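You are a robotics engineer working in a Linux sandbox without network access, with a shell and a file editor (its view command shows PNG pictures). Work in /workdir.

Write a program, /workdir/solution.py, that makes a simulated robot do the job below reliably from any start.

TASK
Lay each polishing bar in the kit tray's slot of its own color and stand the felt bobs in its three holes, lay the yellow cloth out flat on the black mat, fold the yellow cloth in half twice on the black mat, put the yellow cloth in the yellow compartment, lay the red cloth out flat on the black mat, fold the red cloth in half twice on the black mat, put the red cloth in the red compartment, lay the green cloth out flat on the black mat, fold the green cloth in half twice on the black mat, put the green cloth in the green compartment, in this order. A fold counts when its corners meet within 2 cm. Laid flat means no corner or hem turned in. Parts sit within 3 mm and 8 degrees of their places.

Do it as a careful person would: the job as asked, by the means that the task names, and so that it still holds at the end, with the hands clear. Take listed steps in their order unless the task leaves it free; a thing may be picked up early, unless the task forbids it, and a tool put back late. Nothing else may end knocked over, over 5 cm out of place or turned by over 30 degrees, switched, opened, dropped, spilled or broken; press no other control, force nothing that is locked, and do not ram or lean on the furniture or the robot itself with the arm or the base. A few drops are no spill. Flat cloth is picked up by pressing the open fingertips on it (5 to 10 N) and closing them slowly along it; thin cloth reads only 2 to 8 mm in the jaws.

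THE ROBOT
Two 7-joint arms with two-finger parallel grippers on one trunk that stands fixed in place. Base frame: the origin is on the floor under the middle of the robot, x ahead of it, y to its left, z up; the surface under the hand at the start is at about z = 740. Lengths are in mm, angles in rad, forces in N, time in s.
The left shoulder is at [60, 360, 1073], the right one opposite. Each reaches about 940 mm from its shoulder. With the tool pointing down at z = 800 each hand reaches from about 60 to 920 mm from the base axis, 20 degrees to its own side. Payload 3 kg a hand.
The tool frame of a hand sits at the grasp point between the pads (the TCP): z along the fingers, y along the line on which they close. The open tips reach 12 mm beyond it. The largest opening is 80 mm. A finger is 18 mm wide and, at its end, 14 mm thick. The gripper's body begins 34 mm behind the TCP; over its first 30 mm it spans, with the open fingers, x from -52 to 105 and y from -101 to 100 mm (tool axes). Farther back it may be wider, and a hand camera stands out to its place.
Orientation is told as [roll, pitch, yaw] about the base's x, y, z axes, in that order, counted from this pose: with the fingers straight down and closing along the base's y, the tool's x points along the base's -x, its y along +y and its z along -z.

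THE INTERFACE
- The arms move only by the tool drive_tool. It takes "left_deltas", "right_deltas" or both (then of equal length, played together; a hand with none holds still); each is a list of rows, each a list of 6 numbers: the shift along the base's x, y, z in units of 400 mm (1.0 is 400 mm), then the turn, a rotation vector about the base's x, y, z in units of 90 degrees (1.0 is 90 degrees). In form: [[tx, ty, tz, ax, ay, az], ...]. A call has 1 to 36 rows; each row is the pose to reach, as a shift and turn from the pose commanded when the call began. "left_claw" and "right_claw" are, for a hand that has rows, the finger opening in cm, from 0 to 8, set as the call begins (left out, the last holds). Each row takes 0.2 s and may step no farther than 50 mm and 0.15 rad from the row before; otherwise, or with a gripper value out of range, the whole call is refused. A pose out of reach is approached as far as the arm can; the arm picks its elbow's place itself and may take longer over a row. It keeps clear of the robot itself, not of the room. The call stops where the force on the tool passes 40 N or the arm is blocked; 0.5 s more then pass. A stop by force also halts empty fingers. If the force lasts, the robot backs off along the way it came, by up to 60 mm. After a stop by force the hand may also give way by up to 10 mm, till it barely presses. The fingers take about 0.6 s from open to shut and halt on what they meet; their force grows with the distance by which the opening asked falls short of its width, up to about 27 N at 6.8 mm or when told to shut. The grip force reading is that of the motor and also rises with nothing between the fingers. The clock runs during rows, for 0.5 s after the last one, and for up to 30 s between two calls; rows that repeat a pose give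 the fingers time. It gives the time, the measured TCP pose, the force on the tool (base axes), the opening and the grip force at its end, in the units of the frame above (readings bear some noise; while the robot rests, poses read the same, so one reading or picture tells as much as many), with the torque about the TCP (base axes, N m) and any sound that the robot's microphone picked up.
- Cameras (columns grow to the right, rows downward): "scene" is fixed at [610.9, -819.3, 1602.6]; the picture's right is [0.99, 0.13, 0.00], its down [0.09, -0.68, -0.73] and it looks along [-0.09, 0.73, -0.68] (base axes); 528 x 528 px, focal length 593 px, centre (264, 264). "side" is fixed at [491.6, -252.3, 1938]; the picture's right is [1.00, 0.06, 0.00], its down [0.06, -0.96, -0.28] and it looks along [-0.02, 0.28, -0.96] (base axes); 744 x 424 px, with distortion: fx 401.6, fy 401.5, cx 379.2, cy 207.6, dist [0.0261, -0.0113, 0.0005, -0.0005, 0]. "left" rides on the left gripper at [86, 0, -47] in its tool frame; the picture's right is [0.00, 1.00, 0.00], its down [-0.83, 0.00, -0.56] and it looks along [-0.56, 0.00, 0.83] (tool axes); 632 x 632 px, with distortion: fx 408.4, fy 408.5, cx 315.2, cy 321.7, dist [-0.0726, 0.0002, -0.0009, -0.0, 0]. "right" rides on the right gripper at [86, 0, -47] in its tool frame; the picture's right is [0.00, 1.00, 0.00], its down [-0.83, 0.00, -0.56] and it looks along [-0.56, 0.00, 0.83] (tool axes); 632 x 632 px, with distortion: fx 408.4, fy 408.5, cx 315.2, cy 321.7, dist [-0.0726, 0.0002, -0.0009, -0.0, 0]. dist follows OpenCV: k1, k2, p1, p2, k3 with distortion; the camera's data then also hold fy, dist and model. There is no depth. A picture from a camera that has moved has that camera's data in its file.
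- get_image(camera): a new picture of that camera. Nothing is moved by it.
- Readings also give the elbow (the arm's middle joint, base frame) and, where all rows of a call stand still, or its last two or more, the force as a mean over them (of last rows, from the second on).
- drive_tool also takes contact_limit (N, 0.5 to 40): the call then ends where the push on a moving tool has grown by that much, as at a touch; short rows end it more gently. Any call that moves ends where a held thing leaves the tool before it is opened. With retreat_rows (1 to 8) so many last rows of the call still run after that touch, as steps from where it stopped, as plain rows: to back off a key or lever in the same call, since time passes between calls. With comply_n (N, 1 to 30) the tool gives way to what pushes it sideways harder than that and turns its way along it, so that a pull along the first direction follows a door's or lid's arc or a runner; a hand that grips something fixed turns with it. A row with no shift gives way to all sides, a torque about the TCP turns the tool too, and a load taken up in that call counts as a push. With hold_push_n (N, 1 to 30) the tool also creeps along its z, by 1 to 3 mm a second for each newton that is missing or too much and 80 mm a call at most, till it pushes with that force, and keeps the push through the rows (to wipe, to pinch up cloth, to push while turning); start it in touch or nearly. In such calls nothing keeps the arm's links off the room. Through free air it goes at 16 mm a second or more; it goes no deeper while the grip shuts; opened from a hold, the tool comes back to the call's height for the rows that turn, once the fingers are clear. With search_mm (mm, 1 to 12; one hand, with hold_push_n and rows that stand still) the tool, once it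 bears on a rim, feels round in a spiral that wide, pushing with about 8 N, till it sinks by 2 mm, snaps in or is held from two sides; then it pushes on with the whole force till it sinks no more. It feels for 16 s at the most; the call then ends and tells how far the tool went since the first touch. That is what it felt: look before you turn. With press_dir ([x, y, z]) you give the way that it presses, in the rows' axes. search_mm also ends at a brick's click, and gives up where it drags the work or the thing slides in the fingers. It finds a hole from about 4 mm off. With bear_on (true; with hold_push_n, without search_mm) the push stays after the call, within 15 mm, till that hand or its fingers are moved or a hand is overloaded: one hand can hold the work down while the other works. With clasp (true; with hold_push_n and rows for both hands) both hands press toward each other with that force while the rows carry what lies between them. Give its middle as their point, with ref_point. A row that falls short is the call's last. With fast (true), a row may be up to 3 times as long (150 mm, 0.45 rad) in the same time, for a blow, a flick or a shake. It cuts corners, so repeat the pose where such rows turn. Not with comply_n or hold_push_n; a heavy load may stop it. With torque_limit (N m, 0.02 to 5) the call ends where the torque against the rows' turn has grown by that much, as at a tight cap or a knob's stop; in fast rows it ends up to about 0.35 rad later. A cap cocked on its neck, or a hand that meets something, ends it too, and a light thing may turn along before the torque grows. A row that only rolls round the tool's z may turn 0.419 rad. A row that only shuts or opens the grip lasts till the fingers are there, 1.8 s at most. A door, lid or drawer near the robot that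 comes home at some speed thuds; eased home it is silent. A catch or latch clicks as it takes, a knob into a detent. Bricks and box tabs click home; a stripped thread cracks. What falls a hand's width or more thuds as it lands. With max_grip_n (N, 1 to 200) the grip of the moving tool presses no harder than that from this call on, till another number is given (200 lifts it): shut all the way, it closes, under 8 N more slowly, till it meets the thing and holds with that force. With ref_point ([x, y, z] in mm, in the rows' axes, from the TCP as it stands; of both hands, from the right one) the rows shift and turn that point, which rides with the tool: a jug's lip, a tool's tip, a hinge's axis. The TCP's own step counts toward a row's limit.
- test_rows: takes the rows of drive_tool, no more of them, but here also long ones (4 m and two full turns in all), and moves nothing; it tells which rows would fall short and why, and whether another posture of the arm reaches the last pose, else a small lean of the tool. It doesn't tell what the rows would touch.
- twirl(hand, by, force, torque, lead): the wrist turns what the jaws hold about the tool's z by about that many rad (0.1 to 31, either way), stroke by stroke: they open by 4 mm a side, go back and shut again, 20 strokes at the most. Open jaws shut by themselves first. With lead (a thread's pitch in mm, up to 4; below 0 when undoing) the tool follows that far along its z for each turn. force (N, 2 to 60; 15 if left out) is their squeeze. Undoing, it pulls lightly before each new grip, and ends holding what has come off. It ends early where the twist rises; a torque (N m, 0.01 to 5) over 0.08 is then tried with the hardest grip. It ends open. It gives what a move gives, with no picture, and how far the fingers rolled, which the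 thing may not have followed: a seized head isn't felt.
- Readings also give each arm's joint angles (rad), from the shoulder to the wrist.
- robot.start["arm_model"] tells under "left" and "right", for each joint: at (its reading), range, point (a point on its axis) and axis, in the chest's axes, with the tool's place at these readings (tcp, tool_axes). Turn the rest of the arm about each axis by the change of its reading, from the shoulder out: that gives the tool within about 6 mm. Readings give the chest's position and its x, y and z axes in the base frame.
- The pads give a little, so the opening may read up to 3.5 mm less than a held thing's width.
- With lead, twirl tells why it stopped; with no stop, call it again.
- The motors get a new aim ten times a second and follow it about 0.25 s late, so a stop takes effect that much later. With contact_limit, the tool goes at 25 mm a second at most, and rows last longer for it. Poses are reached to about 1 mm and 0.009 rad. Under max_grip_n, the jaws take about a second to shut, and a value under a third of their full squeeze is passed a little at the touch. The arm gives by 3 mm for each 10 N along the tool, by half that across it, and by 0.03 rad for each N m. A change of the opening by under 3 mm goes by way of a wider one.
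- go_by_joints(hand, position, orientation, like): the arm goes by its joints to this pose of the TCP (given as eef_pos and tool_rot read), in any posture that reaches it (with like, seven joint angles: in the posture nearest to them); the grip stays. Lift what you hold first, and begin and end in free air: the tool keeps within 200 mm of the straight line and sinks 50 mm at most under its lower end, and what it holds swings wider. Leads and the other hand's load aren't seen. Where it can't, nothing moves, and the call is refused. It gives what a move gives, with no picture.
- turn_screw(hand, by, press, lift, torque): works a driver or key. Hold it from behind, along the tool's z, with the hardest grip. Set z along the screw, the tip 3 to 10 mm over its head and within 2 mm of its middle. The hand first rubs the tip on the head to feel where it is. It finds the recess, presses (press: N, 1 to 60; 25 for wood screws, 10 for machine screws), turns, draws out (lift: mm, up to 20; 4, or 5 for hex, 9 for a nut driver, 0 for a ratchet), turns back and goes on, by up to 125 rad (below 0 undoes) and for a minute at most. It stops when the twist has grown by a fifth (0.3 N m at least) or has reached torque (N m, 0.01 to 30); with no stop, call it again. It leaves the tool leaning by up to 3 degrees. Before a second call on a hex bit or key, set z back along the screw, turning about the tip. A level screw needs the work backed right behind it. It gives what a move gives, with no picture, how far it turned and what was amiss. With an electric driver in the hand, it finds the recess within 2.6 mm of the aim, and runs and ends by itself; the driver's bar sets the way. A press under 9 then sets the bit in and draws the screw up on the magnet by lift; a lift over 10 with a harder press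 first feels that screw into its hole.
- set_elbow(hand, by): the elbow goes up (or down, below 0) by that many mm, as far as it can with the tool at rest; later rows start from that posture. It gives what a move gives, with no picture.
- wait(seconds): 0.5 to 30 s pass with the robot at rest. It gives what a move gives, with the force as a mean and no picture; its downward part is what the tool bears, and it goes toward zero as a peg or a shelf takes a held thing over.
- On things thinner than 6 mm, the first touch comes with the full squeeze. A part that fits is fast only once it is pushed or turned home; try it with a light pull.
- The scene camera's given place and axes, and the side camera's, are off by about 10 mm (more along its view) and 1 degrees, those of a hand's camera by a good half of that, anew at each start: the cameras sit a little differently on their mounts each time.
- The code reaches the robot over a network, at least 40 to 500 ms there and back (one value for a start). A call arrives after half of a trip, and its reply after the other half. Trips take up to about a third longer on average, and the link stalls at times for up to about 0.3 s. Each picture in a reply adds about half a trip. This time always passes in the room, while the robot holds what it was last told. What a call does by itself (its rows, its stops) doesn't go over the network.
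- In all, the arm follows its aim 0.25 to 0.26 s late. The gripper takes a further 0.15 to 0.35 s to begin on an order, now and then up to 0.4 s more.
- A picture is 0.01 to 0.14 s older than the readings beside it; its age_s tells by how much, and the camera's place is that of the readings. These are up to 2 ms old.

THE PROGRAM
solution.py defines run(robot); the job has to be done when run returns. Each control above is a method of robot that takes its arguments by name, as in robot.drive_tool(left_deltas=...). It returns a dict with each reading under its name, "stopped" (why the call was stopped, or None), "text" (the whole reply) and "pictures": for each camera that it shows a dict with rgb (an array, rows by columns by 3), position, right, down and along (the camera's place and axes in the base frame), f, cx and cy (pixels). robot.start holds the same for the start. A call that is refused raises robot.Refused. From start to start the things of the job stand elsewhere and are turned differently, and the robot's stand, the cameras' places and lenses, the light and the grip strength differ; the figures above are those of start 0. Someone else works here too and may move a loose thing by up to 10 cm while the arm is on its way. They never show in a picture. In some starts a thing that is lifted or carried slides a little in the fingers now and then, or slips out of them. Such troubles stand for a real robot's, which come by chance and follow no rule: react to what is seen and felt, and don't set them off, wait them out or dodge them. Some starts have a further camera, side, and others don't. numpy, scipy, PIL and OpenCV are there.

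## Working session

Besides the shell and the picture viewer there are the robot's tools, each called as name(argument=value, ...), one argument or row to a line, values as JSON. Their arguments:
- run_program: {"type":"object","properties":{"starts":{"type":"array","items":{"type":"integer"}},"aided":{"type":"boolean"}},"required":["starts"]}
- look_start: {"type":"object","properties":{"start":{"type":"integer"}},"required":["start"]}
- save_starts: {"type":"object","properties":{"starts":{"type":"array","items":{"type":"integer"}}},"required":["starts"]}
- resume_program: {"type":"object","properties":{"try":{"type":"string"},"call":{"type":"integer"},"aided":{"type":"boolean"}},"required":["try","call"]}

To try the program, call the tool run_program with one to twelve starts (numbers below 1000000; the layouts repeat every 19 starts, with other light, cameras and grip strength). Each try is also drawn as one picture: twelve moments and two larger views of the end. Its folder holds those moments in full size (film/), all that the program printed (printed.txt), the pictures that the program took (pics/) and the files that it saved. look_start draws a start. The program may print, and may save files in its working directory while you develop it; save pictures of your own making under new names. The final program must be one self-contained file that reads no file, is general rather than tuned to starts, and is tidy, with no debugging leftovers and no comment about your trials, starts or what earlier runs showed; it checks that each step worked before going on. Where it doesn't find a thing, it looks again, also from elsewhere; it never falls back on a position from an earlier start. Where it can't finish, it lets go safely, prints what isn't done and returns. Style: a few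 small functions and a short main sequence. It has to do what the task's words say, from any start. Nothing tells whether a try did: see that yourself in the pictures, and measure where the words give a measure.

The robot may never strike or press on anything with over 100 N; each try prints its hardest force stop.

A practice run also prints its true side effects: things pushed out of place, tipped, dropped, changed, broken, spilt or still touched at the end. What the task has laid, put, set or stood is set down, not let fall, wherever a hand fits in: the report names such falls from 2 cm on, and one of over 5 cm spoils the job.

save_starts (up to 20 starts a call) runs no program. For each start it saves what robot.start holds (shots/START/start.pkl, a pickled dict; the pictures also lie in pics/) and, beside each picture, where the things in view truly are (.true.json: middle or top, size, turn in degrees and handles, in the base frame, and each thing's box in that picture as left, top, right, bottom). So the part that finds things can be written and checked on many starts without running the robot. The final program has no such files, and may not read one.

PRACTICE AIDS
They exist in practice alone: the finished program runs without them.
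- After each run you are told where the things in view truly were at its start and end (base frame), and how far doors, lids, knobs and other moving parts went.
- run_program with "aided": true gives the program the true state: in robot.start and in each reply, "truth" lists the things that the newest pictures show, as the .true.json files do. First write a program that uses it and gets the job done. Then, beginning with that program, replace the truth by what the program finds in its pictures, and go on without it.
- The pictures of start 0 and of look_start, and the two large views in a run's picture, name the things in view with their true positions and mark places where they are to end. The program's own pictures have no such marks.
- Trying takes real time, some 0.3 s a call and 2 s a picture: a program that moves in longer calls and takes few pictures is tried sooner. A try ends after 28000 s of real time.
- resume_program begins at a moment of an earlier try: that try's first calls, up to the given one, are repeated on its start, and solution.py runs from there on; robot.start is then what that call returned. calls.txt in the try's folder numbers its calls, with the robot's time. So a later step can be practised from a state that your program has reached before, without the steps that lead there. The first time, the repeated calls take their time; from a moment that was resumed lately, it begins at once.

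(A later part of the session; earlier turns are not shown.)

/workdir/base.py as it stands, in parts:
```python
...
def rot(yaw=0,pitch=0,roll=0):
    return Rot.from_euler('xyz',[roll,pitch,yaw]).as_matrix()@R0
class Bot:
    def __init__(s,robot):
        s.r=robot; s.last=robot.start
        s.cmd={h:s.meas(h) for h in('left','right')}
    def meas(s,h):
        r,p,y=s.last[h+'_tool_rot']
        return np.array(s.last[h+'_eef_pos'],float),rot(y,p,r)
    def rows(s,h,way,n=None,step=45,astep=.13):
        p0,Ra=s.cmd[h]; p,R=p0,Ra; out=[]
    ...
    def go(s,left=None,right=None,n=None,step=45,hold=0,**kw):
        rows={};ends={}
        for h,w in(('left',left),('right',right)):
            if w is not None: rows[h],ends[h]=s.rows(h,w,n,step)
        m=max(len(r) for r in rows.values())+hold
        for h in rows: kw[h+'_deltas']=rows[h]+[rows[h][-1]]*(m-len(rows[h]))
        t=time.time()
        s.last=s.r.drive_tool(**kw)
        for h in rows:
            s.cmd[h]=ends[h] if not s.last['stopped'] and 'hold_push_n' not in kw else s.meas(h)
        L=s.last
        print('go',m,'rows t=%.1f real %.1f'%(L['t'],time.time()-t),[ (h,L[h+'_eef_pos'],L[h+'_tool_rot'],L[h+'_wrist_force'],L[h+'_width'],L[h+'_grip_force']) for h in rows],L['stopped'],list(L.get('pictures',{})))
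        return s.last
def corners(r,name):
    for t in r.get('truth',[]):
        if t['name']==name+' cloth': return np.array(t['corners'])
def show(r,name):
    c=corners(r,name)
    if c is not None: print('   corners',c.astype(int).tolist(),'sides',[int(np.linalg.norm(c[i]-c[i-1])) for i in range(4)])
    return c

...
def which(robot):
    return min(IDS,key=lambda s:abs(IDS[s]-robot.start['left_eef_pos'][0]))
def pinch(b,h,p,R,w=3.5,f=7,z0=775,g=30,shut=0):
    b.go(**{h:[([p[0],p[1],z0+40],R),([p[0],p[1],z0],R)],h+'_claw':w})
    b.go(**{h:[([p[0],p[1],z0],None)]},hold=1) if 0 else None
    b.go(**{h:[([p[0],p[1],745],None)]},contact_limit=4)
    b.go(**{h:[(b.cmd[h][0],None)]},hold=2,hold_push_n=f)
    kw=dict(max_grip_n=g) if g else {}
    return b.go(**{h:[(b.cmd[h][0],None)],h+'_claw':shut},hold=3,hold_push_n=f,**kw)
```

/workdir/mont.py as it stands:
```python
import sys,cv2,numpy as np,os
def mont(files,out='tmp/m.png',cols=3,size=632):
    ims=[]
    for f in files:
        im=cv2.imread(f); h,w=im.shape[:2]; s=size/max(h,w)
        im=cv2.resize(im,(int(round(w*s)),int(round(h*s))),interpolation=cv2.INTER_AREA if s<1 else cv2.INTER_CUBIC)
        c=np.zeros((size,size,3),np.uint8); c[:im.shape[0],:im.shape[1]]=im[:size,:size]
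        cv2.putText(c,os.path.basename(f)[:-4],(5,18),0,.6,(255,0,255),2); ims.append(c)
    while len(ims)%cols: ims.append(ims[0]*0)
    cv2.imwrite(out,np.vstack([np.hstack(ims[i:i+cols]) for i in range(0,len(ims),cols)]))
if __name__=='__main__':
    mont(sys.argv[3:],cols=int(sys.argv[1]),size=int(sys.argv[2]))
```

run_program(
  starts=[0,1,2,3],
  aided=true,
)

```text
start 0: the program ran to its end; ended at 27 s after 14 calls; force stops 0; side effects: pk red is still touched; picture: runs/005_start0/film.png
truly, at the start (base frame, mm): felt bob middle [728.0, -94.0, 772.0], turned -62.0 degrees; felt bob middle [747.0, -129.0, 772.0], turned -62.0 degrees; felt bob middle [766.0, -165.0, 772.0], turned -62.0 degrees; white polishing bar middle [732.0, 62.0, 752.0], turned -96.0 degrees; brown polishing bar middle [690.0, 1.0, 752.0], turned -97.0 degrees; blue polishing bar middle [714.0, 140.0, 752.0], turned -94.0 degrees; yellow cloth middle [430.0, 384.0, 755.0]; black mat top [480.0, 130.0, 743.0], turned -90.0 degrees; yellow compartment top [427.0, -122.0, 746.0], turned -90.0 degrees; red cloth middle [602.0, 380.0, 753.0]; red compartment top [427.0, -288.0, 746.0], turned -90.0 degrees; green cloth middle [716.0, 236.0, 755.0]; green compartment top [593.0, -288.0, 746.0], turned -90.0 degrees; cream impeller middle [385.0, -550.0, 746.0], turned -76.0 degrees; hose tail middle [560.0, -545.0, 776.0], turned -90.0 degrees; cream impeller middle [467.0, -550.0, 746.0], turned -68.0 degrees
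truly, at the end (base frame, mm): felt bob middle [728.0, -94.0, 772.0], turned -62.0 degrees; felt bob middle [747.0, -129.0, 772.0], turned -62.0 degrees; felt bob middle [766.0, -165.0, 772.0], turned -62.0 degrees; white polishing bar middle [732.0, 62.0, 752.0], turned -96.0 degrees; brown polishing bar middle [690.0, 1.0, 752.0], turned -97.0 degrees; blue polishing bar middle [714.0, 140.0, 752.0], turned -94.0 degrees; yellow cloth middle [430.0, 384.0, 755.0]; black mat top [480.0, 130.0, 743.0], turned -90.0 degrees; yellow compartment top [427.0, -122.0, 746.0], turned -90.0 degrees; red cloth middle [512.0, 161.0, 760.0]; red compartment top [427.0, -288.0, 746.0], turned -90.0 degrees; green cloth middle [716.0, 236.0, 755.0]; green compartment top [593.0, -288.0, 746.0], turned -90.0 degrees; polishing kit tray middle [510.0, -205.0, 757.0], turned -90.0 degrees; narrow drilled block middle [747.0, -129.0, 751.0], turned -62.0 degrees; red poppet middle [560.0, -489.0, 765.0], turned -90.0 degrees
go 14 rows t=4.2 real 4.2 [('left', [600.8, 376.9, 1002.2], [0.0, 0.0, 0.0], [-0.5, -1.5, -0.9], 80.2, 0.1), ('right', [479.2, -121.8, 998.8], [0.0, -0.904, 1.572], [0.3, -0.1, 0.9], 80.1, 0.0)] None []
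go 6 rows t=5.9 real 2.6 [('left', [653.4, 387.0, 767.5], [0.002, 0.0, 0.196], [-0.2, 0.0, 1.4], 29.9, 0.1)] None []
go 1 rows t=7.4 real 6.8 [('left', [652.4, 387.0, 754.6], [0.0, 0.0, 0.196], [0.6, 0.4, 1.6], 29.9, 0.1)] stopped in row 1 (left hand): the force on the tool changed by as much as was asked; the commanded pose now lies on the row's line, as far along as the tool got []
go 3 rows t=8.5 real 3.8 [('left', [652.8, 386.9, 754.3], [-0.003, -0.002, 0.196], [-0.6, 1.3, 6.2], 29.9, 0.1)] None []
go 4 rows t=14.7 real 20.8 [('left', [653.4, 386.4, 754.2], [0.0, -0.002, 0.199], [-0.1, -0.4, 7.2], 2.0, 3.3)] None []
go 3 rows t=16.1 real 4.9 [('left', [653.0, 386.9, 801.4], [0.002, -0.002, 0.199], [0.0, -0.4, 0.8], 1.6, 2.1)] None []
   corners [[519, 370, 741], [658, 314, 752], [671, 409, 784], [581, 471, 744]] sides [118, 150, 101, 116]
go 19 rows t=20.6 real 14.2 [('left', [479.2, 202.6, 1095.9], [0.002, 0.003, 0.002], [0.2, 0.6, 0.6], 1.6, 2.6)] None []
[-0.03, -0.14, -0.25]
   corners [[437, 202, 854], [477, 133, 862], [548, 177, 870], [509, 283, 799]] sides [121, 80, 83, 133]
go 21 rows t=27.0 real 14.3 [('left', [620.4, 130.9, 787.4], [0.002, 0.005, 0.002], [0.1, -0.1, 0.1], 1.6, 3.2)] None []
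   corners [[448, 99, 760], [634, 121, 769], [643, 136, 784], [405, 210, 754]] sides [119, 187, 23, 251]
   corners [[405, 210, 754], [448, 100, 761], [645, 132, 761], [635, 144, 764]] sides [239, 118, 199, 15]

start 1: the program ran to its end; ended at 30 s after 14 calls; force stops 0; side effects: none; picture: runs/005_start1/film.png
truly, at the start (base frame, mm): felt bob middle [761.0, -102.0, 772.0], turned -120.0 degrees; felt bob middle [741.0, -137.0, 772.0], turned -120.0 degrees; felt bob middle [721.0, -172.0, 772.0], turned -120.0 degrees; white polishing bar middle [714.0, 56.0, 752.0], turned -87.0 degrees; brown polishing bar middle [690.0, -2.0, 752.0], turned -92.0 degrees; blue polishing bar middle [722.0, 137.0, 752.0], turned -81.0 degrees; yellow cloth middle [430.0, 384.0, 755.0]; black mat top [480.0, 130.0, 743.0], turned -90.0 degrees; yellow compartment top [427.0, -122.0, 746.0], turned -90.0 degrees; red cloth middle [602.0, 380.0, 753.0]; red compartment top [427.0, -288.0, 746.0], turned -90.0 degrees; green cloth middle [716.0, 236.0, 755.0]; green compartment top [593.0, -288.0, 746.0], turned -90.0 degrees; narrow drilled block middle [741.0, -137.0, 751.0], turned -120.0 degrees; polishing kit tray middle [510.0, -205.0, 757.0], turned -90.0 degrees; red poppet middle [560.0, -489.0, 765.0], turned -90.0 degrees
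truly, at the end (base frame, mm): felt bob middle [761.0, -102.0, 772.0], turned -120.0 degrees; felt bob middle [741.0, -137.0, 772.0], turned -120.0 degrees; felt bob middle [721.0, -172.0, 772.0], turned -120.0 degrees; white polishing bar middle [714.0, 56.0, 752.0], turned -87.0 degrees; brown polishing bar middle [690.0, -2.0, 752.0], turned -92.0 degrees; blue polishing bar middle [722.0, 137.0, 752.0], turned -81.0 degrees; yellow cloth middle [430.0, 384.0, 755.0]; black mat top [480.0, 130.0, 743.0], turned -90.0 degrees; yellow compartment top [427.0, -122.0, 746.0], turned -90.0 degrees; red cloth middle [611.0, 382.0, 751.0]; green cloth middle [716.0, 236.0, 755.0]; green compartment top [593.0, -288.0, 746.0], turned -90.0 degrees; polishing kit tray middle [510.0, -205.0, 757.0], turned -90.0 degrees; narrow drilled block middle [741.0, -137.0, 751.0], turned -120.0 degrees; red poppet middle [560.0, -489.0, 765.0], turned -90.0 degrees
go 14 rows t=3.5 real 3.4 [('left', [600.7, 380.4, 998.3], [0.0, 0.0, 0.0], [0.4, 0.6, -0.6], 80.2, 0.2), ('right', [480.0, -119.8, 999.8], [-0.007, -0.899, 1.578], [0.9, 0.0, -0.8], 80.4, 0.0)] None []
go 12 rows t=6.6 real 4.2 [('left', [651.9, 386.4, 766.2], [0.0, -0.002, -1.368], [-0.9, -0.1, 0.3], 29.9, 0.0)] None []
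go 1 rows t=8.2 real 7.0 [('left', [652.1, 386.2, 754.7], [-0.001, -0.004, -1.367], [-0.5, 0.2, 1.1], 29.9, 0.0)] stopped in row 1 (left hand): the force on the tool changed by as much as was asked; the commanded pose now lies on the row's line, as far along as the tool got []
go 3 rows t=9.4 real 4.2 [('left', [651.9, 386.1, 754.3], [-0.003, -0.004, -1.367], [-0.8, 0.4, 6.3], 29.7, 0.1)] None []
go 4 rows t=15.7 real 20.8 [('left', [651.9, 386.0, 754.3], [0.0, -0.002, -1.369], [-0.9, -0.8, 7.4], 0.6, 0.4)] None []
go 3 rows t=17.2 real 3.6 [('left', [651.6, 385.5, 799.8], [-0.002, 0.0, -1.369], [0.7, 0.0, 0.1], 0.4, 0.1)] None []
   corners [[527, 363, 748], [660, 311, 748], [691, 414, 742], [574, 472, 742]] sides [118, 142, 107, 130]
go 21 rows t=22.6 real 4.6 [('left', [478.8, 201.3, 1095.4], [0.0, 0.002, -0.002], [-0.6, 0.2, 0.9], 0.4, 0.1)] None []
[-0.12, -0.17, 0.13]
   corners [[527, 363, 748], [660, 311, 748], [691, 414, 742], [574, 472, 742]] sides [118, 142, 107, 130]
go 21 rows t=29.4 real 4.4 [('left', [618.9, 129.3, 785.8], [0.0, 0.006, -0.003], [-0.7, -0.5, -0.5], 0.4, 0.0)] None []
   corners [[527, 363, 748], [660, 311, 748], [691, 414, 742], [574, 472, 742]] sides [118, 142, 107, 130]
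   corners [[527, 363, 748], [660, 311, 748], [691, 414, 742], [574, 472, 742]] sides [118, 142, 107, 130]

start 2: the program ran to its end; ended at 26 s after 14 calls; force stops 0; side effects: pk red is still touched; picture: runs/005_start2/film.png
truly, at the start (base frame, mm): felt bob middle [797.0, 0.0, 772.0], turned -66.0 degrees; felt bob middle [813.0, -37.0, 772.0], turned -66.0 degrees; felt bob middle [830.0, -73.0, 772.0], turned -66.0 degrees; white polishing bar middle [690.0, 58.0, 752.0], turned -87.0 degrees; brown polishing bar middle [701.0, 0.0, 752.0], turned -83.0 degrees; blue polishing bar middle [736.0, 131.0, 752.0], turned -77.0 degrees; yellow cloth middle [430.0, 384.0, 755.0]; black mat top [480.0, 130.0, 743.0], turned -90.0 degrees; yellow compartment top [427.0, -122.0, 746.0], turned -90.0 degrees; red cloth middle [602.0, 380.0, 753.0]; red compartment top [427.0, -288.0, 746.0], turned -90.0 degrees; green cloth middle [716.0, 236.0, 755.0]; green compartment top [593.0, -288.0, 746.0], turned -90.0 degrees; cream impeller middle [385.0, -550.0, 746.0], turned -76.0 degrees; hose tail middle [560.0, -545.0, 776.0], turned -90.0 degrees; cream impeller middle [467.0, -550.0, 746.0], turned -68.0 degrees
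truly, at the end (base frame, mm): felt bob middle [797.0, 0.0, 772.0], turned -66.0 degrees; felt bob middle [813.0, -37.0, 772.0], turned -66.0 degrees; felt bob middle [830.0, -73.0, 772.0], turned -66.0 degrees; white polishing bar middle [690.0, 58.0, 752.0], turned -87.0 degrees; brown polishing bar middle [701.0, 0.0, 752.0], turned -83.0 degrees; blue polishing bar middle [736.0, 131.0, 752.0], turned -77.0 degrees; yellow cloth middle [430.0, 384.0, 755.0]; black mat top [480.0, 130.0, 743.0], turned -90.0 degrees; yellow compartment top [427.0, -122.0, 746.0], turned -90.0 degrees; red cloth middle [499.0, 131.0, 761.0]; red compartment top [427.0, -288.0, 746.0], turned -90.0 degrees; green cloth middle [716.0, 236.0, 755.0]; green compartment top [593.0, -288.0, 746.0], turned -90.0 degrees; narrow drilled block middle [813.0, -37.0, 751.0], turned -66.0 degrees; polishing kit tray middle [510.0, -205.0, 757.0], turned -90.0 degrees; red poppet middle [560.0, -489.0, 765.0], turned -90.0 degrees
go 14 rows t=3.5 real 3.4 [('left', [600.9, 378.9, 1001.4], [0.0, 0.0, 0.0], [-0.7, -0.2, 0.2], 80.1, 0.0), ('right', [479.6, -120.3, 998.6], [0.0, -0.9, 1.572], [-0.8, 0.2, 0.1], 79.8, 0.0)] None []
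go 6 rows t=5.2 real 2.6 [('left', [651.9, 388.8, 768.3], [0.0, 0.002, 0.196], [-0.7, -0.2, 0.6], 20.2, 0.0)] None []
go 1 rows t=6.7 real 6.1 [('left', [651.8, 388.9, 753.8], [0.0, 0.0, 0.196], [0.2, 1.2, 0.0], 20.2, 0.0)] stopped in row 1 (left hand): the force on the tool changed by as much as was asked; the commanded pose now lies on the row's line, as far along as the tool got []
go 3 rows t=7.8 real 3.6 [('left', [652.0, 388.9, 753.5], [0.0, -0.004, 0.195], [-1.2, 0.3, 8.0], 20.2, 0.4)] None []
go 4 rows t=14.0 real 20.3 [('left', [652.3, 388.7, 753.6], [-0.002, -0.007, 0.195], [-0.5, 0.2, 5.4], 1.8, 4.6)] None []
go 3 rows t=15.2 real 4.8 [('left', [651.7, 386.5, 800.4], [0.0, -0.005, 0.195], [0.2, 0.8, 0.0], 1.8, 4.1)] None []
   corners [[521, 368, 741], [641, 300, 750], [690, 356, 770], [581, 470, 744]] sides [118, 138, 77, 159]
go 19 rows t=19.7 real 14.5 [('left', [479.7, 201.9, 1093.4], [0.005, 0.005, 0.007], [-0.8, 0.8, -0.9], 1.8, 4.1)] None []
[-0.09, 0.04, -0.15]
   corners [[377, 159, 869], [496, 139, 920], [484, 246, 1026], [383, 259, 952]] sides [130, 131, 151, 125]
go 21 rows t=26.1 real 16.0 [('left', [618.7, 128.8, 787.1], [0.005, 0.009, 0.007], [-0.4, -0.2, 0.2], 1.8, 3.9)] None []
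   corners [[363, 135, 748], [429, 75, 752], [644, 113, 741], [634, 124, 744]] sides [271, 89, 218, 15]
   corners [[363, 135, 748], [429, 75, 752], [644, 113, 741], [634, 124, 744]] sides [271, 89, 218, 15]

start 3: the program ran to its end; ended at 27 s after 14 calls; force stops 0; side effects: pk yellow is still touched; picture: runs/005_start3/film.png
truly, at the start (base frame, mm): felt bob middle [727.0, -130.0, 772.0], turned -59.0 degrees; felt bob middle [748.0, -164.0, 772.0], turned -59.0 degrees; felt bob middle [768.0, -198.0, 772.0], turned -59.0 degrees; white polishing bar middle [680.0, 59.0, 752.0], turned -82.0 degrees; brown polishing bar middle [712.0, 5.0, 752.0], turned -87.0 degrees; blue polishing bar middle [692.0, 132.0, 752.0], turned -108.0 degrees; yellow cloth middle [430.0, 384.0, 755.0]; black mat top [480.0, 130.0, 743.0], turned -90.0 degrees; yellow compartment top [427.0, -122.0, 746.0], turned -90.0 degrees; red cloth middle [602.0, 380.0, 753.0]; red compartment top [427.0, -288.0, 746.0], turned -90.0 degrees; green cloth middle [716.0, 236.0, 755.0]; green compartment top [593.0, -288.0, 746.0], turned -90.0 degrees; polishing kit tray middle [510.0, -205.0, 757.0], turned -90.0 degrees; narrow drilled block middle [748.0, -164.0, 751.0], turned -59.0 degrees; red poppet middle [560.0, -489.0, 765.0], turned -90.0 degrees
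truly, at the end (base frame, mm): felt bob middle [727.0, -130.0, 772.0], turned -59.0 degrees; felt bob middle [748.0, -164.0, 772.0], turned -59.0 degrees; felt bob middle [768.0, -198.0, 772.0], turned -59.0 degrees; white polishing bar middle [680.0, 59.0, 752.0], turned -82.0 degrees; brown polishing bar middle [712.0, 5.0, 752.0], turned -87.0 degrees; blue polishing bar middle [692.0, 132.0, 752.0], turned -108.0 degrees; yellow cloth middle [582.0, 123.0, 768.0]; black mat top [480.0, 130.0, 743.0], turned -90.0 degrees; yellow compartment top [427.0, -122.0, 746.0], turned -90.0 degrees; red cloth middle [602.0, 380.0, 753.0]; green cloth middle [716.0, 236.0, 755.0]; green compartment top [593.0, -288.0, 746.0], turned -90.0 degrees; polishing kit tray middle [510.0, -205.0, 757.0], turned -90.0 degrees; narrow drilled block middle [748.0, -164.0, 751.0], turned -59.0 degrees; red poppet middle [560.0, -489.0, 765.0], turned -90.0 degrees
go 14 rows t=3.5 real 3.5 [('left', [599.8, 380.3, 997.5], [0.0, 0.0, 0.0], [-0.2, -0.2, -0.2], 80.1, 0.2), ('right', [479.2, -120.2, 1000.9], [-0.002, -0.904, 1.576], [0.4, 0.5, 0.8], 79.9, 0.0)] None []
go 7 rows t=5.6 real 3.1 [('left', [442.1, 390.3, 784.3], [0.0, 0.0, 0.0], [-0.5, -0.3, 0.4], 49.7, 0.0)] None []
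go 1 rows t=7.8 real 10.4 [('left', [442.4, 389.6, 755.3], [0.002, 0.0, 0.0], [-0.4, 0.4, 1.4], 49.7, 0.2)] stopped in row 1 (left hand): the force on the tool changed by as much as was asked; the commanded pose now lies on the row's line, as far along as the tool got []
go 3 rows t=9.1 real 4.6 [('left', [442.8, 389.5, 754.7], [0.003, -0.002, 0.0], [0.0, 1.3, 4.7], 49.7, 0.3)] None []
go 4 rows t=14.1 real 22.8 [('left', [443.0, 389.6, 754.5], [0.002, -0.002, 0.0], [-4.3, -0.9, 24.6], 2.4, 26.9)] None []
go 3 rows t=15.6 real 6.7 [('left', [441.8, 389.3, 803.1], [0.0, 0.0, 0.0], [-0.3, 0.0, -0.7], 2.4, 26.8)] None []
   corners [[337, 338, 750], [454, 289, 741], [525, 407, 789], [438, 460, 741]] sides [158, 127, 145, 112]
go 17 rows t=19.9 real 19.3 [('left', [479.1, 198.3, 1098.0], [0.002, 0.0, 0.0], [0.1, -0.2, -0.7], 2.4, 27.0)] None []
[0.07, -0.1, -0.08]
   corners [[408, 249, 1057], [419, 138, 1019], [547, 181, 1062], [551, 224, 1075]] sides [146, 117, 141, 45]
go 21 rows t=26.7 real 18.7 [('left', [619.1, 130.8, 787.1], [-0.002, 0.0, 0.0], [0.1, -0.3, 0.6], 2.4, 27.0)] None []
   corners [[478, 119, 760], [538, 61, 756], [686, 123, 766], [665, 160, 759]] sides [191, 83, 160, 43]
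   corners [[479, 119, 761], [538, 61, 756], [686, 123, 766], [665, 160, 759]] sides [190, 82, 160, 43]
```

```bash
cd /workdir; for D in $(ls -d runs/* | tail -4); do echo $D; stat -c %y $D/printed.txt; cat $D/printed.txt | cut -c1-220; done; python3 mont.py 5 400 $(for D in $(ls -d runs/* | tail -4); do ls $D/pics/*.png | grep -v 000_; done)
```

```text
runs/005_start0
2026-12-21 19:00:23.663199081 +0000
go 14 rows t=4.2 real 4.2 [('left', [600.8, 376.9, 1002.2], [0.0, 0.0, 0.0], [-0.5, -1.5, -0.9], 80.2, 0.1), ('right', [479.2, -121.8, 998.8], [0.0, -0.904, 1.572], [0.3, -0.1, 0.9], 80.1, 0.0)] None []
go 6 rows t=5.9 real 2.6 [('left', [653.4, 387.0, 767.5], [0.002, 0.0, 0.196], [-0.2, 0.0, 1.4], 29.9, 0.1)] None []
go 1 rows t=7.4 real 6.8 [('left', [652.4, 387.0, 754.6], [0.0, 0.0, 0.196], [0.6, 0.4, 1.6], 29.9, 0.1)] stopped in row 1 (left hand): the force on the tool changed by as much as was asked; the commanded pose now lies o
go 3 rows t=8.5 real 3.8 [('left', [652.8, 386.9, 754.3], [-0.003, -0.002, 0.196], [-0.6, 1.3, 6.2], 29.9, 0.1)] None []
go 4 rows t=14.7 real 20.8 [('left', [653.4, 386.4, 754.2], [0.0, -0.002, 0.199], [-0.1, -0.4, 7.2], 2.0, 3.3)] None []
go 3 rows t=16.1 real 4.9 [('left', [653.0, 386.9, 801.4], [0.002, -0.002, 0.199], [0.0, -0.4, 0.8], 1.6, 2.1)] None []
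   corners [[519, 370, 741], [658, 314, 752], [671, 409, 784], [581, 471, 744]] sides [118, 150, 101, 116]
go 19 rows t=20.6 real 14.2 [('left', [479.2, 202.6, 1095.9], [0.002, 0.003, 0.002], [0.2, 0.6, 0.6], 1.6, 2.6)] None []
[-0.03, -0.14, -0.25]
   corners [[437, 202, 854], [477, 133, 862], [548, 177, 870], [509, 283, 799]] sides [121, 80, 83, 133]
go 21 rows t=27.0 real 14.3 [('left', [620.4, 130.9, 787.4], [0.002, 0.005, 0.002], [0.1, -0.1, 0.1], 1.6, 3.2)] None []
   corners [[448, 99, 760], [634, 121, 769], [643, 136, 784], [405, 210, 754]] sides [119, 187, 23, 251]
   corners [[405, 210, 754], [448, 100, 761], [645, 132, 761], [635, 144, 764]] sides [239, 118, 199, 15]
runs/005_start1
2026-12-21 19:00:02.251199289 +0000
go 14 rows t=3.5 real 3.4 [('left', [600.7, 380.4, 998.3], [0.0, 0.0, 0.0], [0.4, 0.6, -0.6], 80.2, 0.2), ('right', [480.0, -119.8, 999.8], [-0.007, -0.899, 1.578], [0.9, 0.0, -0.8], 80.4, 0.0)] None []
go 12 rows t=6.6 real 4.2 [('left', [651.9, 386.4, 766.2], [0.0, -0.002, -1.368], [-0.9, -0.1, 0.3], 29.9, 0.0)] None []
go 1 rows t=8.2 real 7.0 [('left', [652.1, 386.2, 754.7], [-0.001, -0.004, -1.367], [-0.5, 0.2, 1.1], 29.9, 0.0)] stopped in row 1 (left hand): the force on the tool changed by as much as was asked; the commanded pose no
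go 3 rows t=9.4 real 4.2 [('left', [651.9, 386.1, 754.3], [-0.003, -0.004, -1.367], [-0.8, 0.4, 6.3], 29.7, 0.1)] None []
go 4 rows t=15.7 real 20.8 [('left', [651.9, 386.0, 754.3], [0.0, -0.002, -1.369], [-0.9, -0.8, 7.4], 0.6, 0.4)] None []
go 3 rows t=17.2 real 3.6 [('left', [651.6, 385.5, 799.8], [-0.002, 0.0, -1.369], [0.7, 0.0, 0.1], 0.4, 0.1)] None []
   corners [[527, 363, 748], [660, 311, 748], [691, 414, 742], [574, 472, 742]] sides [118, 142, 107, 130]
go 21 rows t=22.6 real 4.6 [('left', [478.8, 201.3, 1095.4], [0.0, 0.002, -0.002], [-0.6, 0.2, 0.9], 0.4, 0.1)] None []
[-0.12, -0.17, 0.13]
   corners [[527, 363, 748], [660, 311, 748], [691, 414, 742], [574, 472, 742]] sides [118, 142, 107, 130]
go 21 rows t=29.4 real 4.4 [('left', [618.9, 129.3, 785.8], [0.0, 0.006, -0.003], [-0.7, -0.5, -0.5], 0.4, 0.0)] None []
   corners [[527, 363, 748], [660, 311, 748], [691, 414, 742], [574, 472, 742]] sides [118, 142, 107, 130]
   corners [[527, 363, 748], [660, 311, 748], [691, 414, 742], [574, 472, 742]] sides [118, 142, 107, 130]
runs/005_start2
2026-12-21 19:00:23.779199080 +0000
go 14 rows t=3.5 real 3.4 [('left', [600.9, 378.9, 1001.4], [0.0, 0.0, 0.0], [-0.7, -0.2, 0.2], 80.1, 0.0), ('right', [479.6, -120.3, 998.6], [0.0, -0.9, 1.572], [-0.8, 0.2, 0.1], 79.8, 0.0)] None []
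go 6 rows t=5.2 real 2.6 [('left', [651.9, 388.8, 768.3], [0.0, 0.002, 0.196], [-0.7, -0.2, 0.6], 20.2, 0.0)] None []
go 1 rows t=6.7 real 6.1 [('left', [651.8, 388.9, 753.8], [0.0, 0.0, 0.196], [0.2, 1.2, 0.0], 20.2, 0.0)] stopped in row 1 (left hand): the force on the tool changed by as much as was asked; the commanded pose now lies o
go 3 rows t=7.8 real 3.6 [('left', [652.0, 388.9, 753.5], [0.0, -0.004, 0.195], [-1.2, 0.3, 8.0], 20.2, 0.4)] None []
go 4 rows t=14.0 real 20.3 [('left', [652.3, 388.7, 753.6], [-0.002, -0.007, 0.195], [-0.5, 0.2, 5.4], 1.8, 4.6)] None []
go 3 rows t=15.2 real 4.8 [('left', [651.7, 386.5, 800.4], [0.0, -0.005, 0.195], [0.2, 0.8, 0.0], 1.8, 4.1)] None []
   corners [[521, 368, 741], [641, 300, 750], [690, 356, 770], [581, 470, 744]] sides [118, 138, 77, 159]
go 19 rows t=19.7 real 14.5 [('left', [479.7, 201.9, 1093.4], [0.005, 0.005, 0.007], [-0.8, 0.8, -0.9], 1.8, 4.1)] None []
[-0.09, 0.04, -0.15]
   corners [[377, 159, 869], [496, 139, 920], [484, 246, 1026], [383, 259, 952]] sides [130, 131, 151, 125]
go 21 rows t=26.1 real 16.0 [('left', [618.7, 128.8, 787.1], [0.005, 0.009, 0.007], [-0.4, -0.2, 0.2], 1.8, 3.9)] None []
   corners [[363, 135, 748], [429, 75, 752], [644, 113, 741], [634, 124, 744]] sides [271, 89, 218, 15]
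   corners [[363, 135, 748], [429, 75, 752], [644, 113, 741], [634, 124, 744]] sides [271, 89, 218, 15]
runs/005_start3
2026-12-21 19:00:41.091198912 +0000
go 14 rows t=3.5 real 3.5 [('left', [599.8, 380.3, 997.5], [0.0, 0.0, 0.0], [-0.2, -0.2, -0.2], 80.1, 0.2), ('right', [479.2, -120.2, 1000.9], [-0.002, -0.904, 1.576], [0.4, 0.5, 0.8], 79.9, 0.0)] None []
go 7 rows t=5.6 real 3.1 [('left', [442.1, 390.3, 784.3], [0.0, 0.0, 0.0], [-0.5, -0.3, 0.4], 49.7, 0.0)] None []
go 1 rows t=7.8 real 10.4 [('left', [442.4, 389.6, 755.3], [0.002, 0.0, 0.0], [-0.4, 0.4, 1.4], 49.7, 0.2)] stopped in row 1 (left hand): the force on the tool changed by as much as was asked; the commanded pose now lies
go 3 rows t=9.1 real 4.6 [('left', [442.8, 389.5, 754.7], [0.003, -0.002, 0.0], [0.0, 1.3, 4.7], 49.7, 0.3)] None []
go 4 rows t=14.1 real 22.8 [('left', [443.0, 389.6, 754.5], [0.002, -0.002, 0.0], [-4.3, -0.9, 24.6], 2.4, 26.9)] None []
go 3 rows t=15.6 real 6.7 [('left', [441.8, 389.3, 803.1], [0.0, 0.0, 0.0], [-0.3, 0.0, -0.7], 2.4, 26.8)] None []
   corners [[337, 338, 750], [454, 289, 741], [525, 407, 789], [438, 460, 741]] sides [158, 127, 145, 112]
go 17 rows t=19.9 real 19.3 [('left', [479.1, 198.3, 1098.0], [0.002, 0.0, 0.0], [0.1, -0.2, -0.7], 2.4, 27.0)] None []
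[0.07, -0.1, -0.08]
   corners [[408, 249, 1057], [419, 138, 1019], [547, 181, 1062], [551, 224, 1075]] sides [146, 117, 141, 45]
go 21 rows t=26.7 real 18.7 [('left', [619.1, 130.8, 787.1], [-0.002, 0.0, 0.0], [0.1, -0.3, 0.6], 2.4, 27.0)] None []
   corners [[478, 119, 760], [538, 61, 756], [686, 123, 766], [665, 160, 759]] sides [191, 83, 160, 43]
   corners [[479, 119, 761], [538, 61, 756], [686, 123, 766], [665, 160, 759]] sides [190, 82, 160, 43]
```

View /workdir/tmp/m.png

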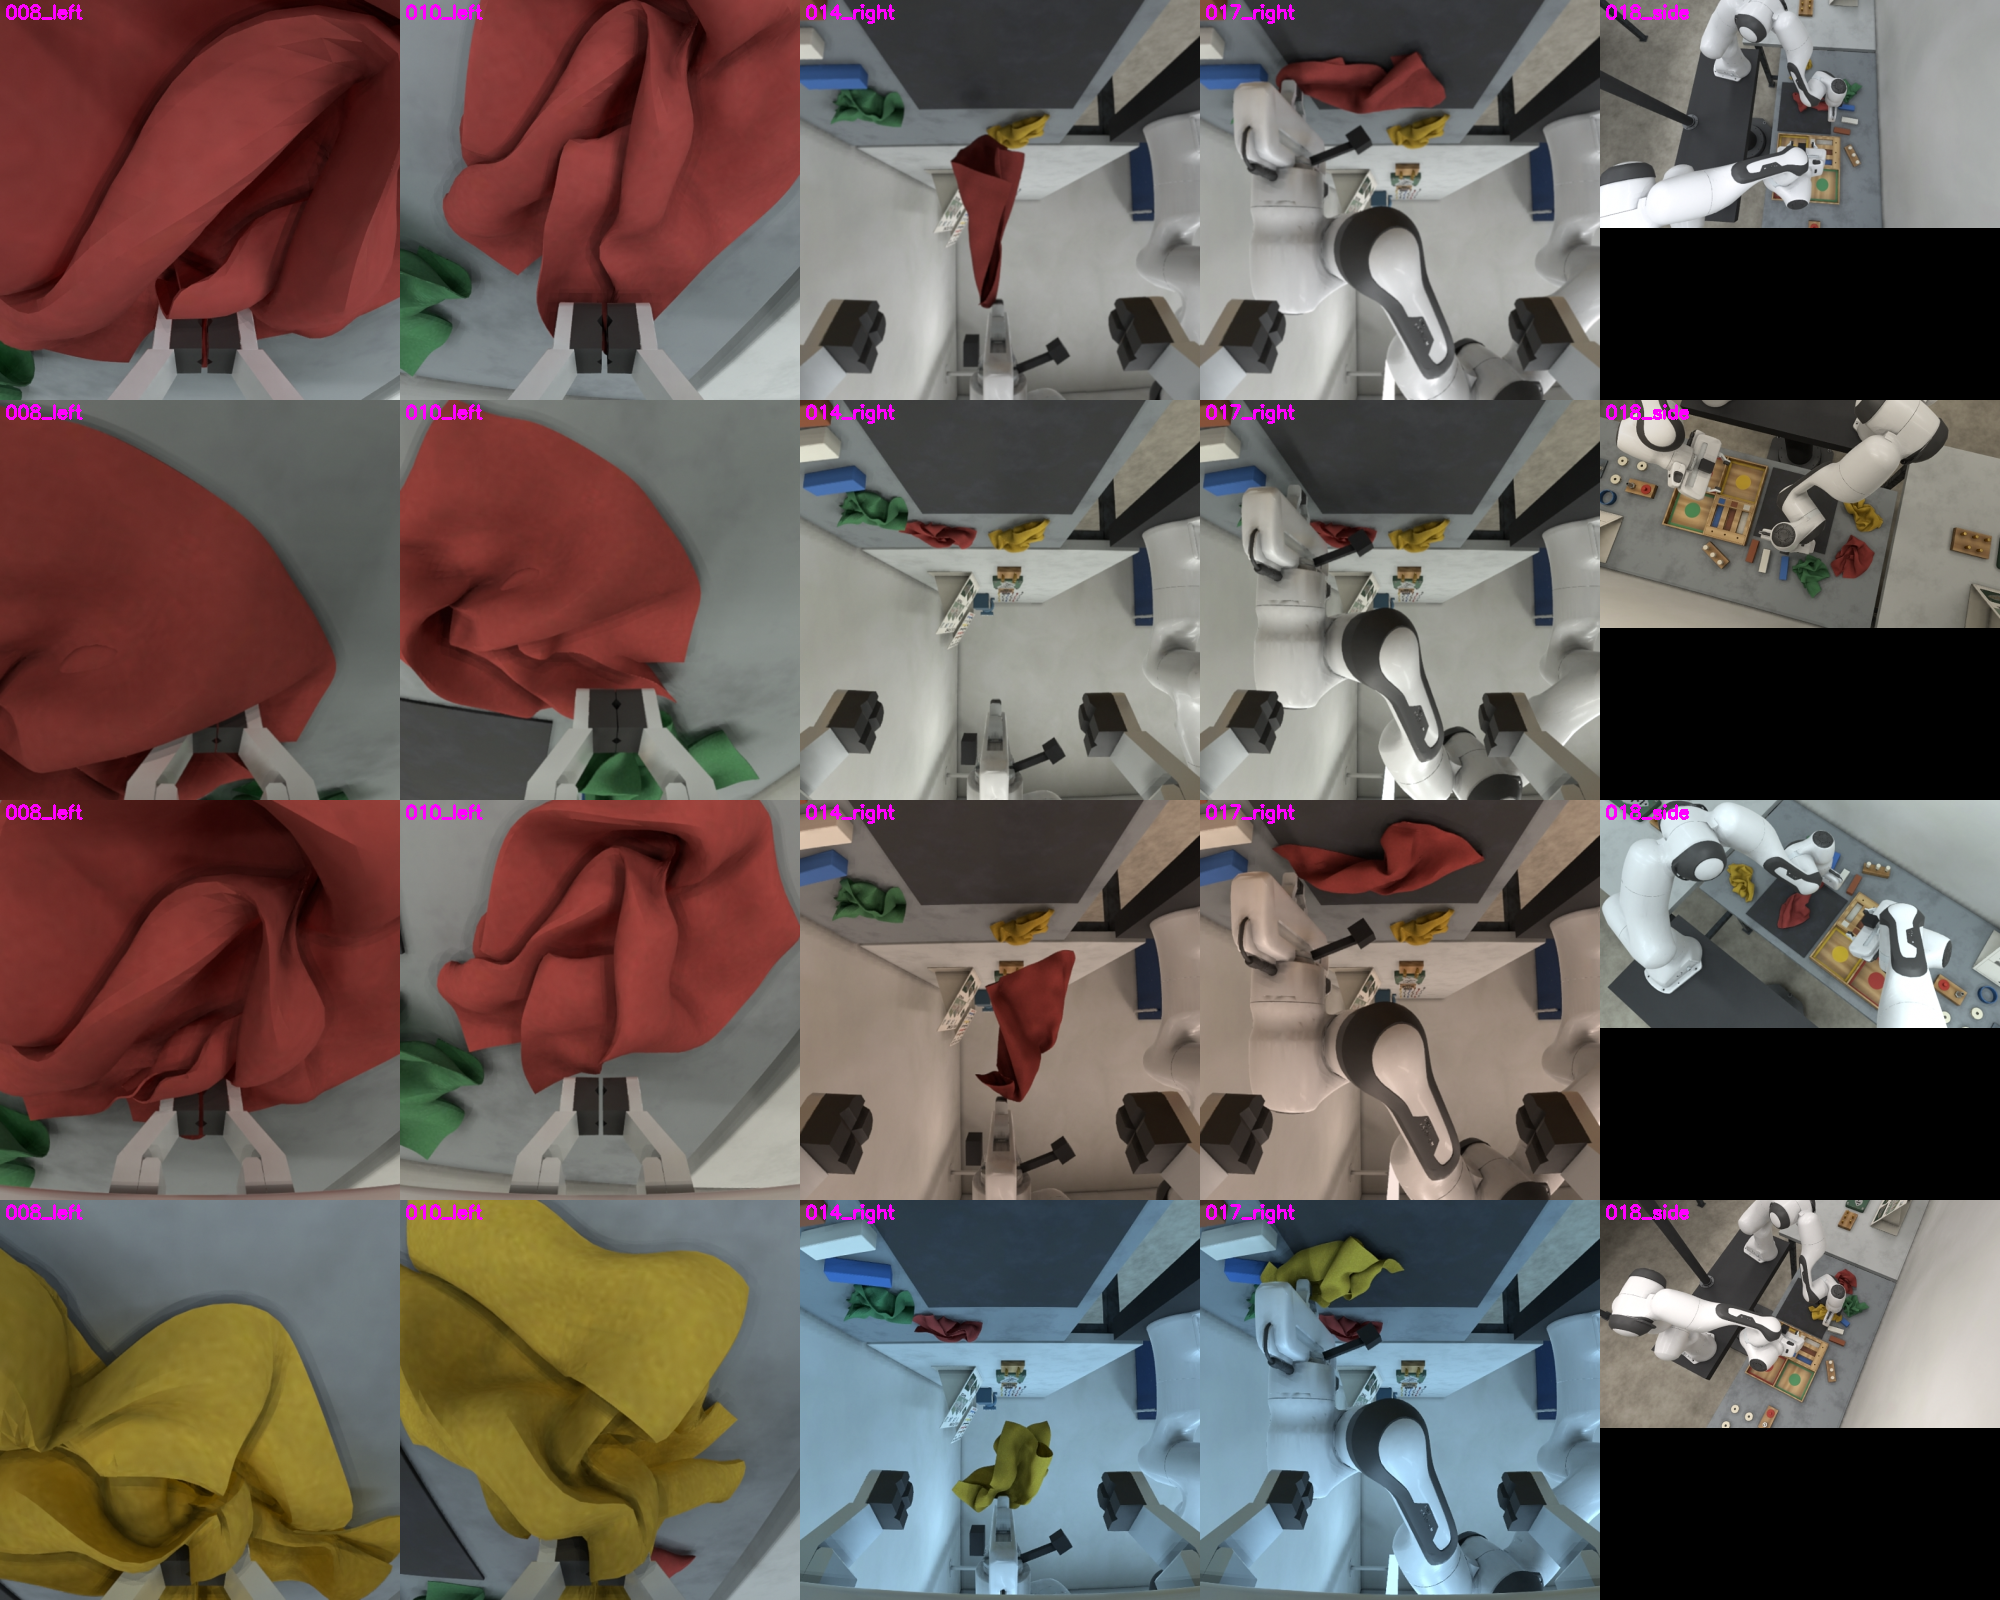

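```bash
cd /workdir && python3 - <<'EOF'
s=open('base.py').read()
s=s.replace("        print('go',m,'rows t=%.1f real %.1f'%(L['t'],time.time()-t),[ (h,L[h+'_eef_pos'],L[h+'_tool_rot'],L[h+'_wrist_force'],L[h+'_width'],L[h+'_grip_force']) for h in rows],L['stopped'],list(L.get('pictures',{})))",
"        log('go',m,'t=%.1f real %.1f'%(L['t'],time.time()-t),*['%s %s F%s w%s g%s'%(h[0],np.round(L[h+'_eef_pos'],1).tolist(),np.round(L[h+'_wrist_force']).astype(int).tolist(),L[h+'_width'],L[h+'_grip_force']) for h in rows],(L['stopped'] or '')[:60])")
s=s.replace("class Bot:","def log(*a):\n    with open('log.txt','a') as f: print(*a,file=f)\nclass Bot:")
s=s.replace("if c is not None: print(","if c is not None: log(")
s=s[:s.index('def pinch')]
s+='''
N=[0]
def snap(b,cam,tag=''):
    r=b.r.get_image(camera=cam); N[0]+=1
    p=dict(r['pictures'][cam]); p['truth']=r.get('truth'); p['state']={k:v for k,v in b.last.items() if k not in('pictures','truth','text')}; p['cam']=cam
    pickle.dump(p,open('s%03d_%s.pkl'%(N[0],tag or cam),'wb'))
    return r
def centre(r,name):
    for t in r.get('truth',[]):
        if t['name']==name+' cloth': return np.array(t['centre'])
def wrap(a,lo=-np.pi/2):
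    return (a-lo)%np.pi+lo
def pinch(b,h,p,R,w=2.5,f=7,z0=760,mode=0):
    b.go(**{h:[([p[0],p[1],z0+40],R),([p[0],p[1],z0+10],R),([p[0],p[1],z0],R)],h+'_claw':w})
    b.go(**{h:[(b.cmd[h][0],None)]},hold=4,hold_push_n=f)
    if mode==0:
        b.go(**{h:[(b.cmd[h][0],None)],h+'_claw':0},hold=0,hold_push_n=f)
    elif mode==1:
        b.go(**{h:[(b.cmd[h][0]-[0,0,2],None)],h+'_claw':0},hold=5)
    elif mode==2:
        b.go(**{h:[(b.cmd[h][0]-[0,0,2],None)],h+'_claw':0},hold=5,max_grip_n=30)
    r=b.go(**{h:[(b.cmd[h][0]+[0,0,3],None)],h+'_claw':0},hold=1)
    r=b.go(**{h:[(b.cmd[h][0]+[0,0,30],None)],h+'_claw':0},step=15)
    return r[h+'_width']
'''
open('base.py','w').write(s)
EOF
cat base.py > solution.py; cat >> solution.py <<'EOF'
def run(robot):
    b=Bot(robot); k=which(robot)
    name=['yellow','red','green'][k%3]; mode=(k//3)%3
    log(name,'mode',mode)
    view=([470,100,1100],rot(0,.45))
    away=([450,-250,1050],rot())
    b.go(right=[away],left=[([550,330,1000],rot())])
    r=snap(b,'left'); c=show(r,name); m=centre(r,name)
    p=m if name!='red' else np.array([585,435,0])
    w=pinch(b,'left',p,rot(0),w=4 if name!='red' else 2.5,z0=765,mode=mode)
    p=b.cmd['left'][0]
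    b.go(left=[([p[0],p[1],1080],None),([440,380,1080],rot())],step=30)
    for i in range(3): show(robot.wait(seconds=.5),name)
    c=corners(robot.wait(seconds=.5),name); ln=1080-c[:,2].min()
    b.go(left=[([440,380,755+ln],None),([440,380-ln-30,775],None),([440,380-ln-50,765],None)],step=20)
    b.go(left=[(b.cmd['left'][0],None)],left_claw=4,hold=2)
    b.go(left=[(b.cmd['left'][0]+[0,0,60],None),([480,220,1050],rot(0,.45))])
    r=snap(b,'left'); c=show(r,name)
    for it in range(2):
        m=centre(r,name); i=np.argmax(c[:,1]) if it==0 else np.argmin(c[:,1])
        d=(m-c[i])[:2]; d/=np.linalg.norm(d); p=c[i,:2]+22*d
        log('corner',i)
        w=pinch(b,'left',p,rot(wrap(np.arctan2(d[1],d[0]))),w=2.0,mode=mode)
        snap(b,'left')
        p=b.cmd['left'][0]
        b.go(left=[([440,130,1150],None),([440,130,1170],rot())],right=[([440,-180,980],rot(np.pi/2,-.95))],step=30)
        for j in range(3): show(robot.wait(seconds=.5),name)
        show(snap(b,'right'),name)
        b.go(left=[([440,130,1170],rot(-1.2))]); show(snap(b,'right'),name)
        b.go(left=[([440,10,1130],rot())],right=[([440,-330,1050],rot(np.pi/2,-.95))],step=25)
        b.go(left=[([440,150,950],None),([440,380,775],None),([440,410,765],None)],right=[away],step=20)
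        b.go(left=[(b.cmd['left'][0],None)],left_claw=4,hold=2)
        b.go(left=[(b.cmd['left'][0]+[0,0,60],None),([480,220,1050],rot(0,.45))])
        r=snap(b,'left'); c=show(r,name)
EOF
```

```text
(no output)
```

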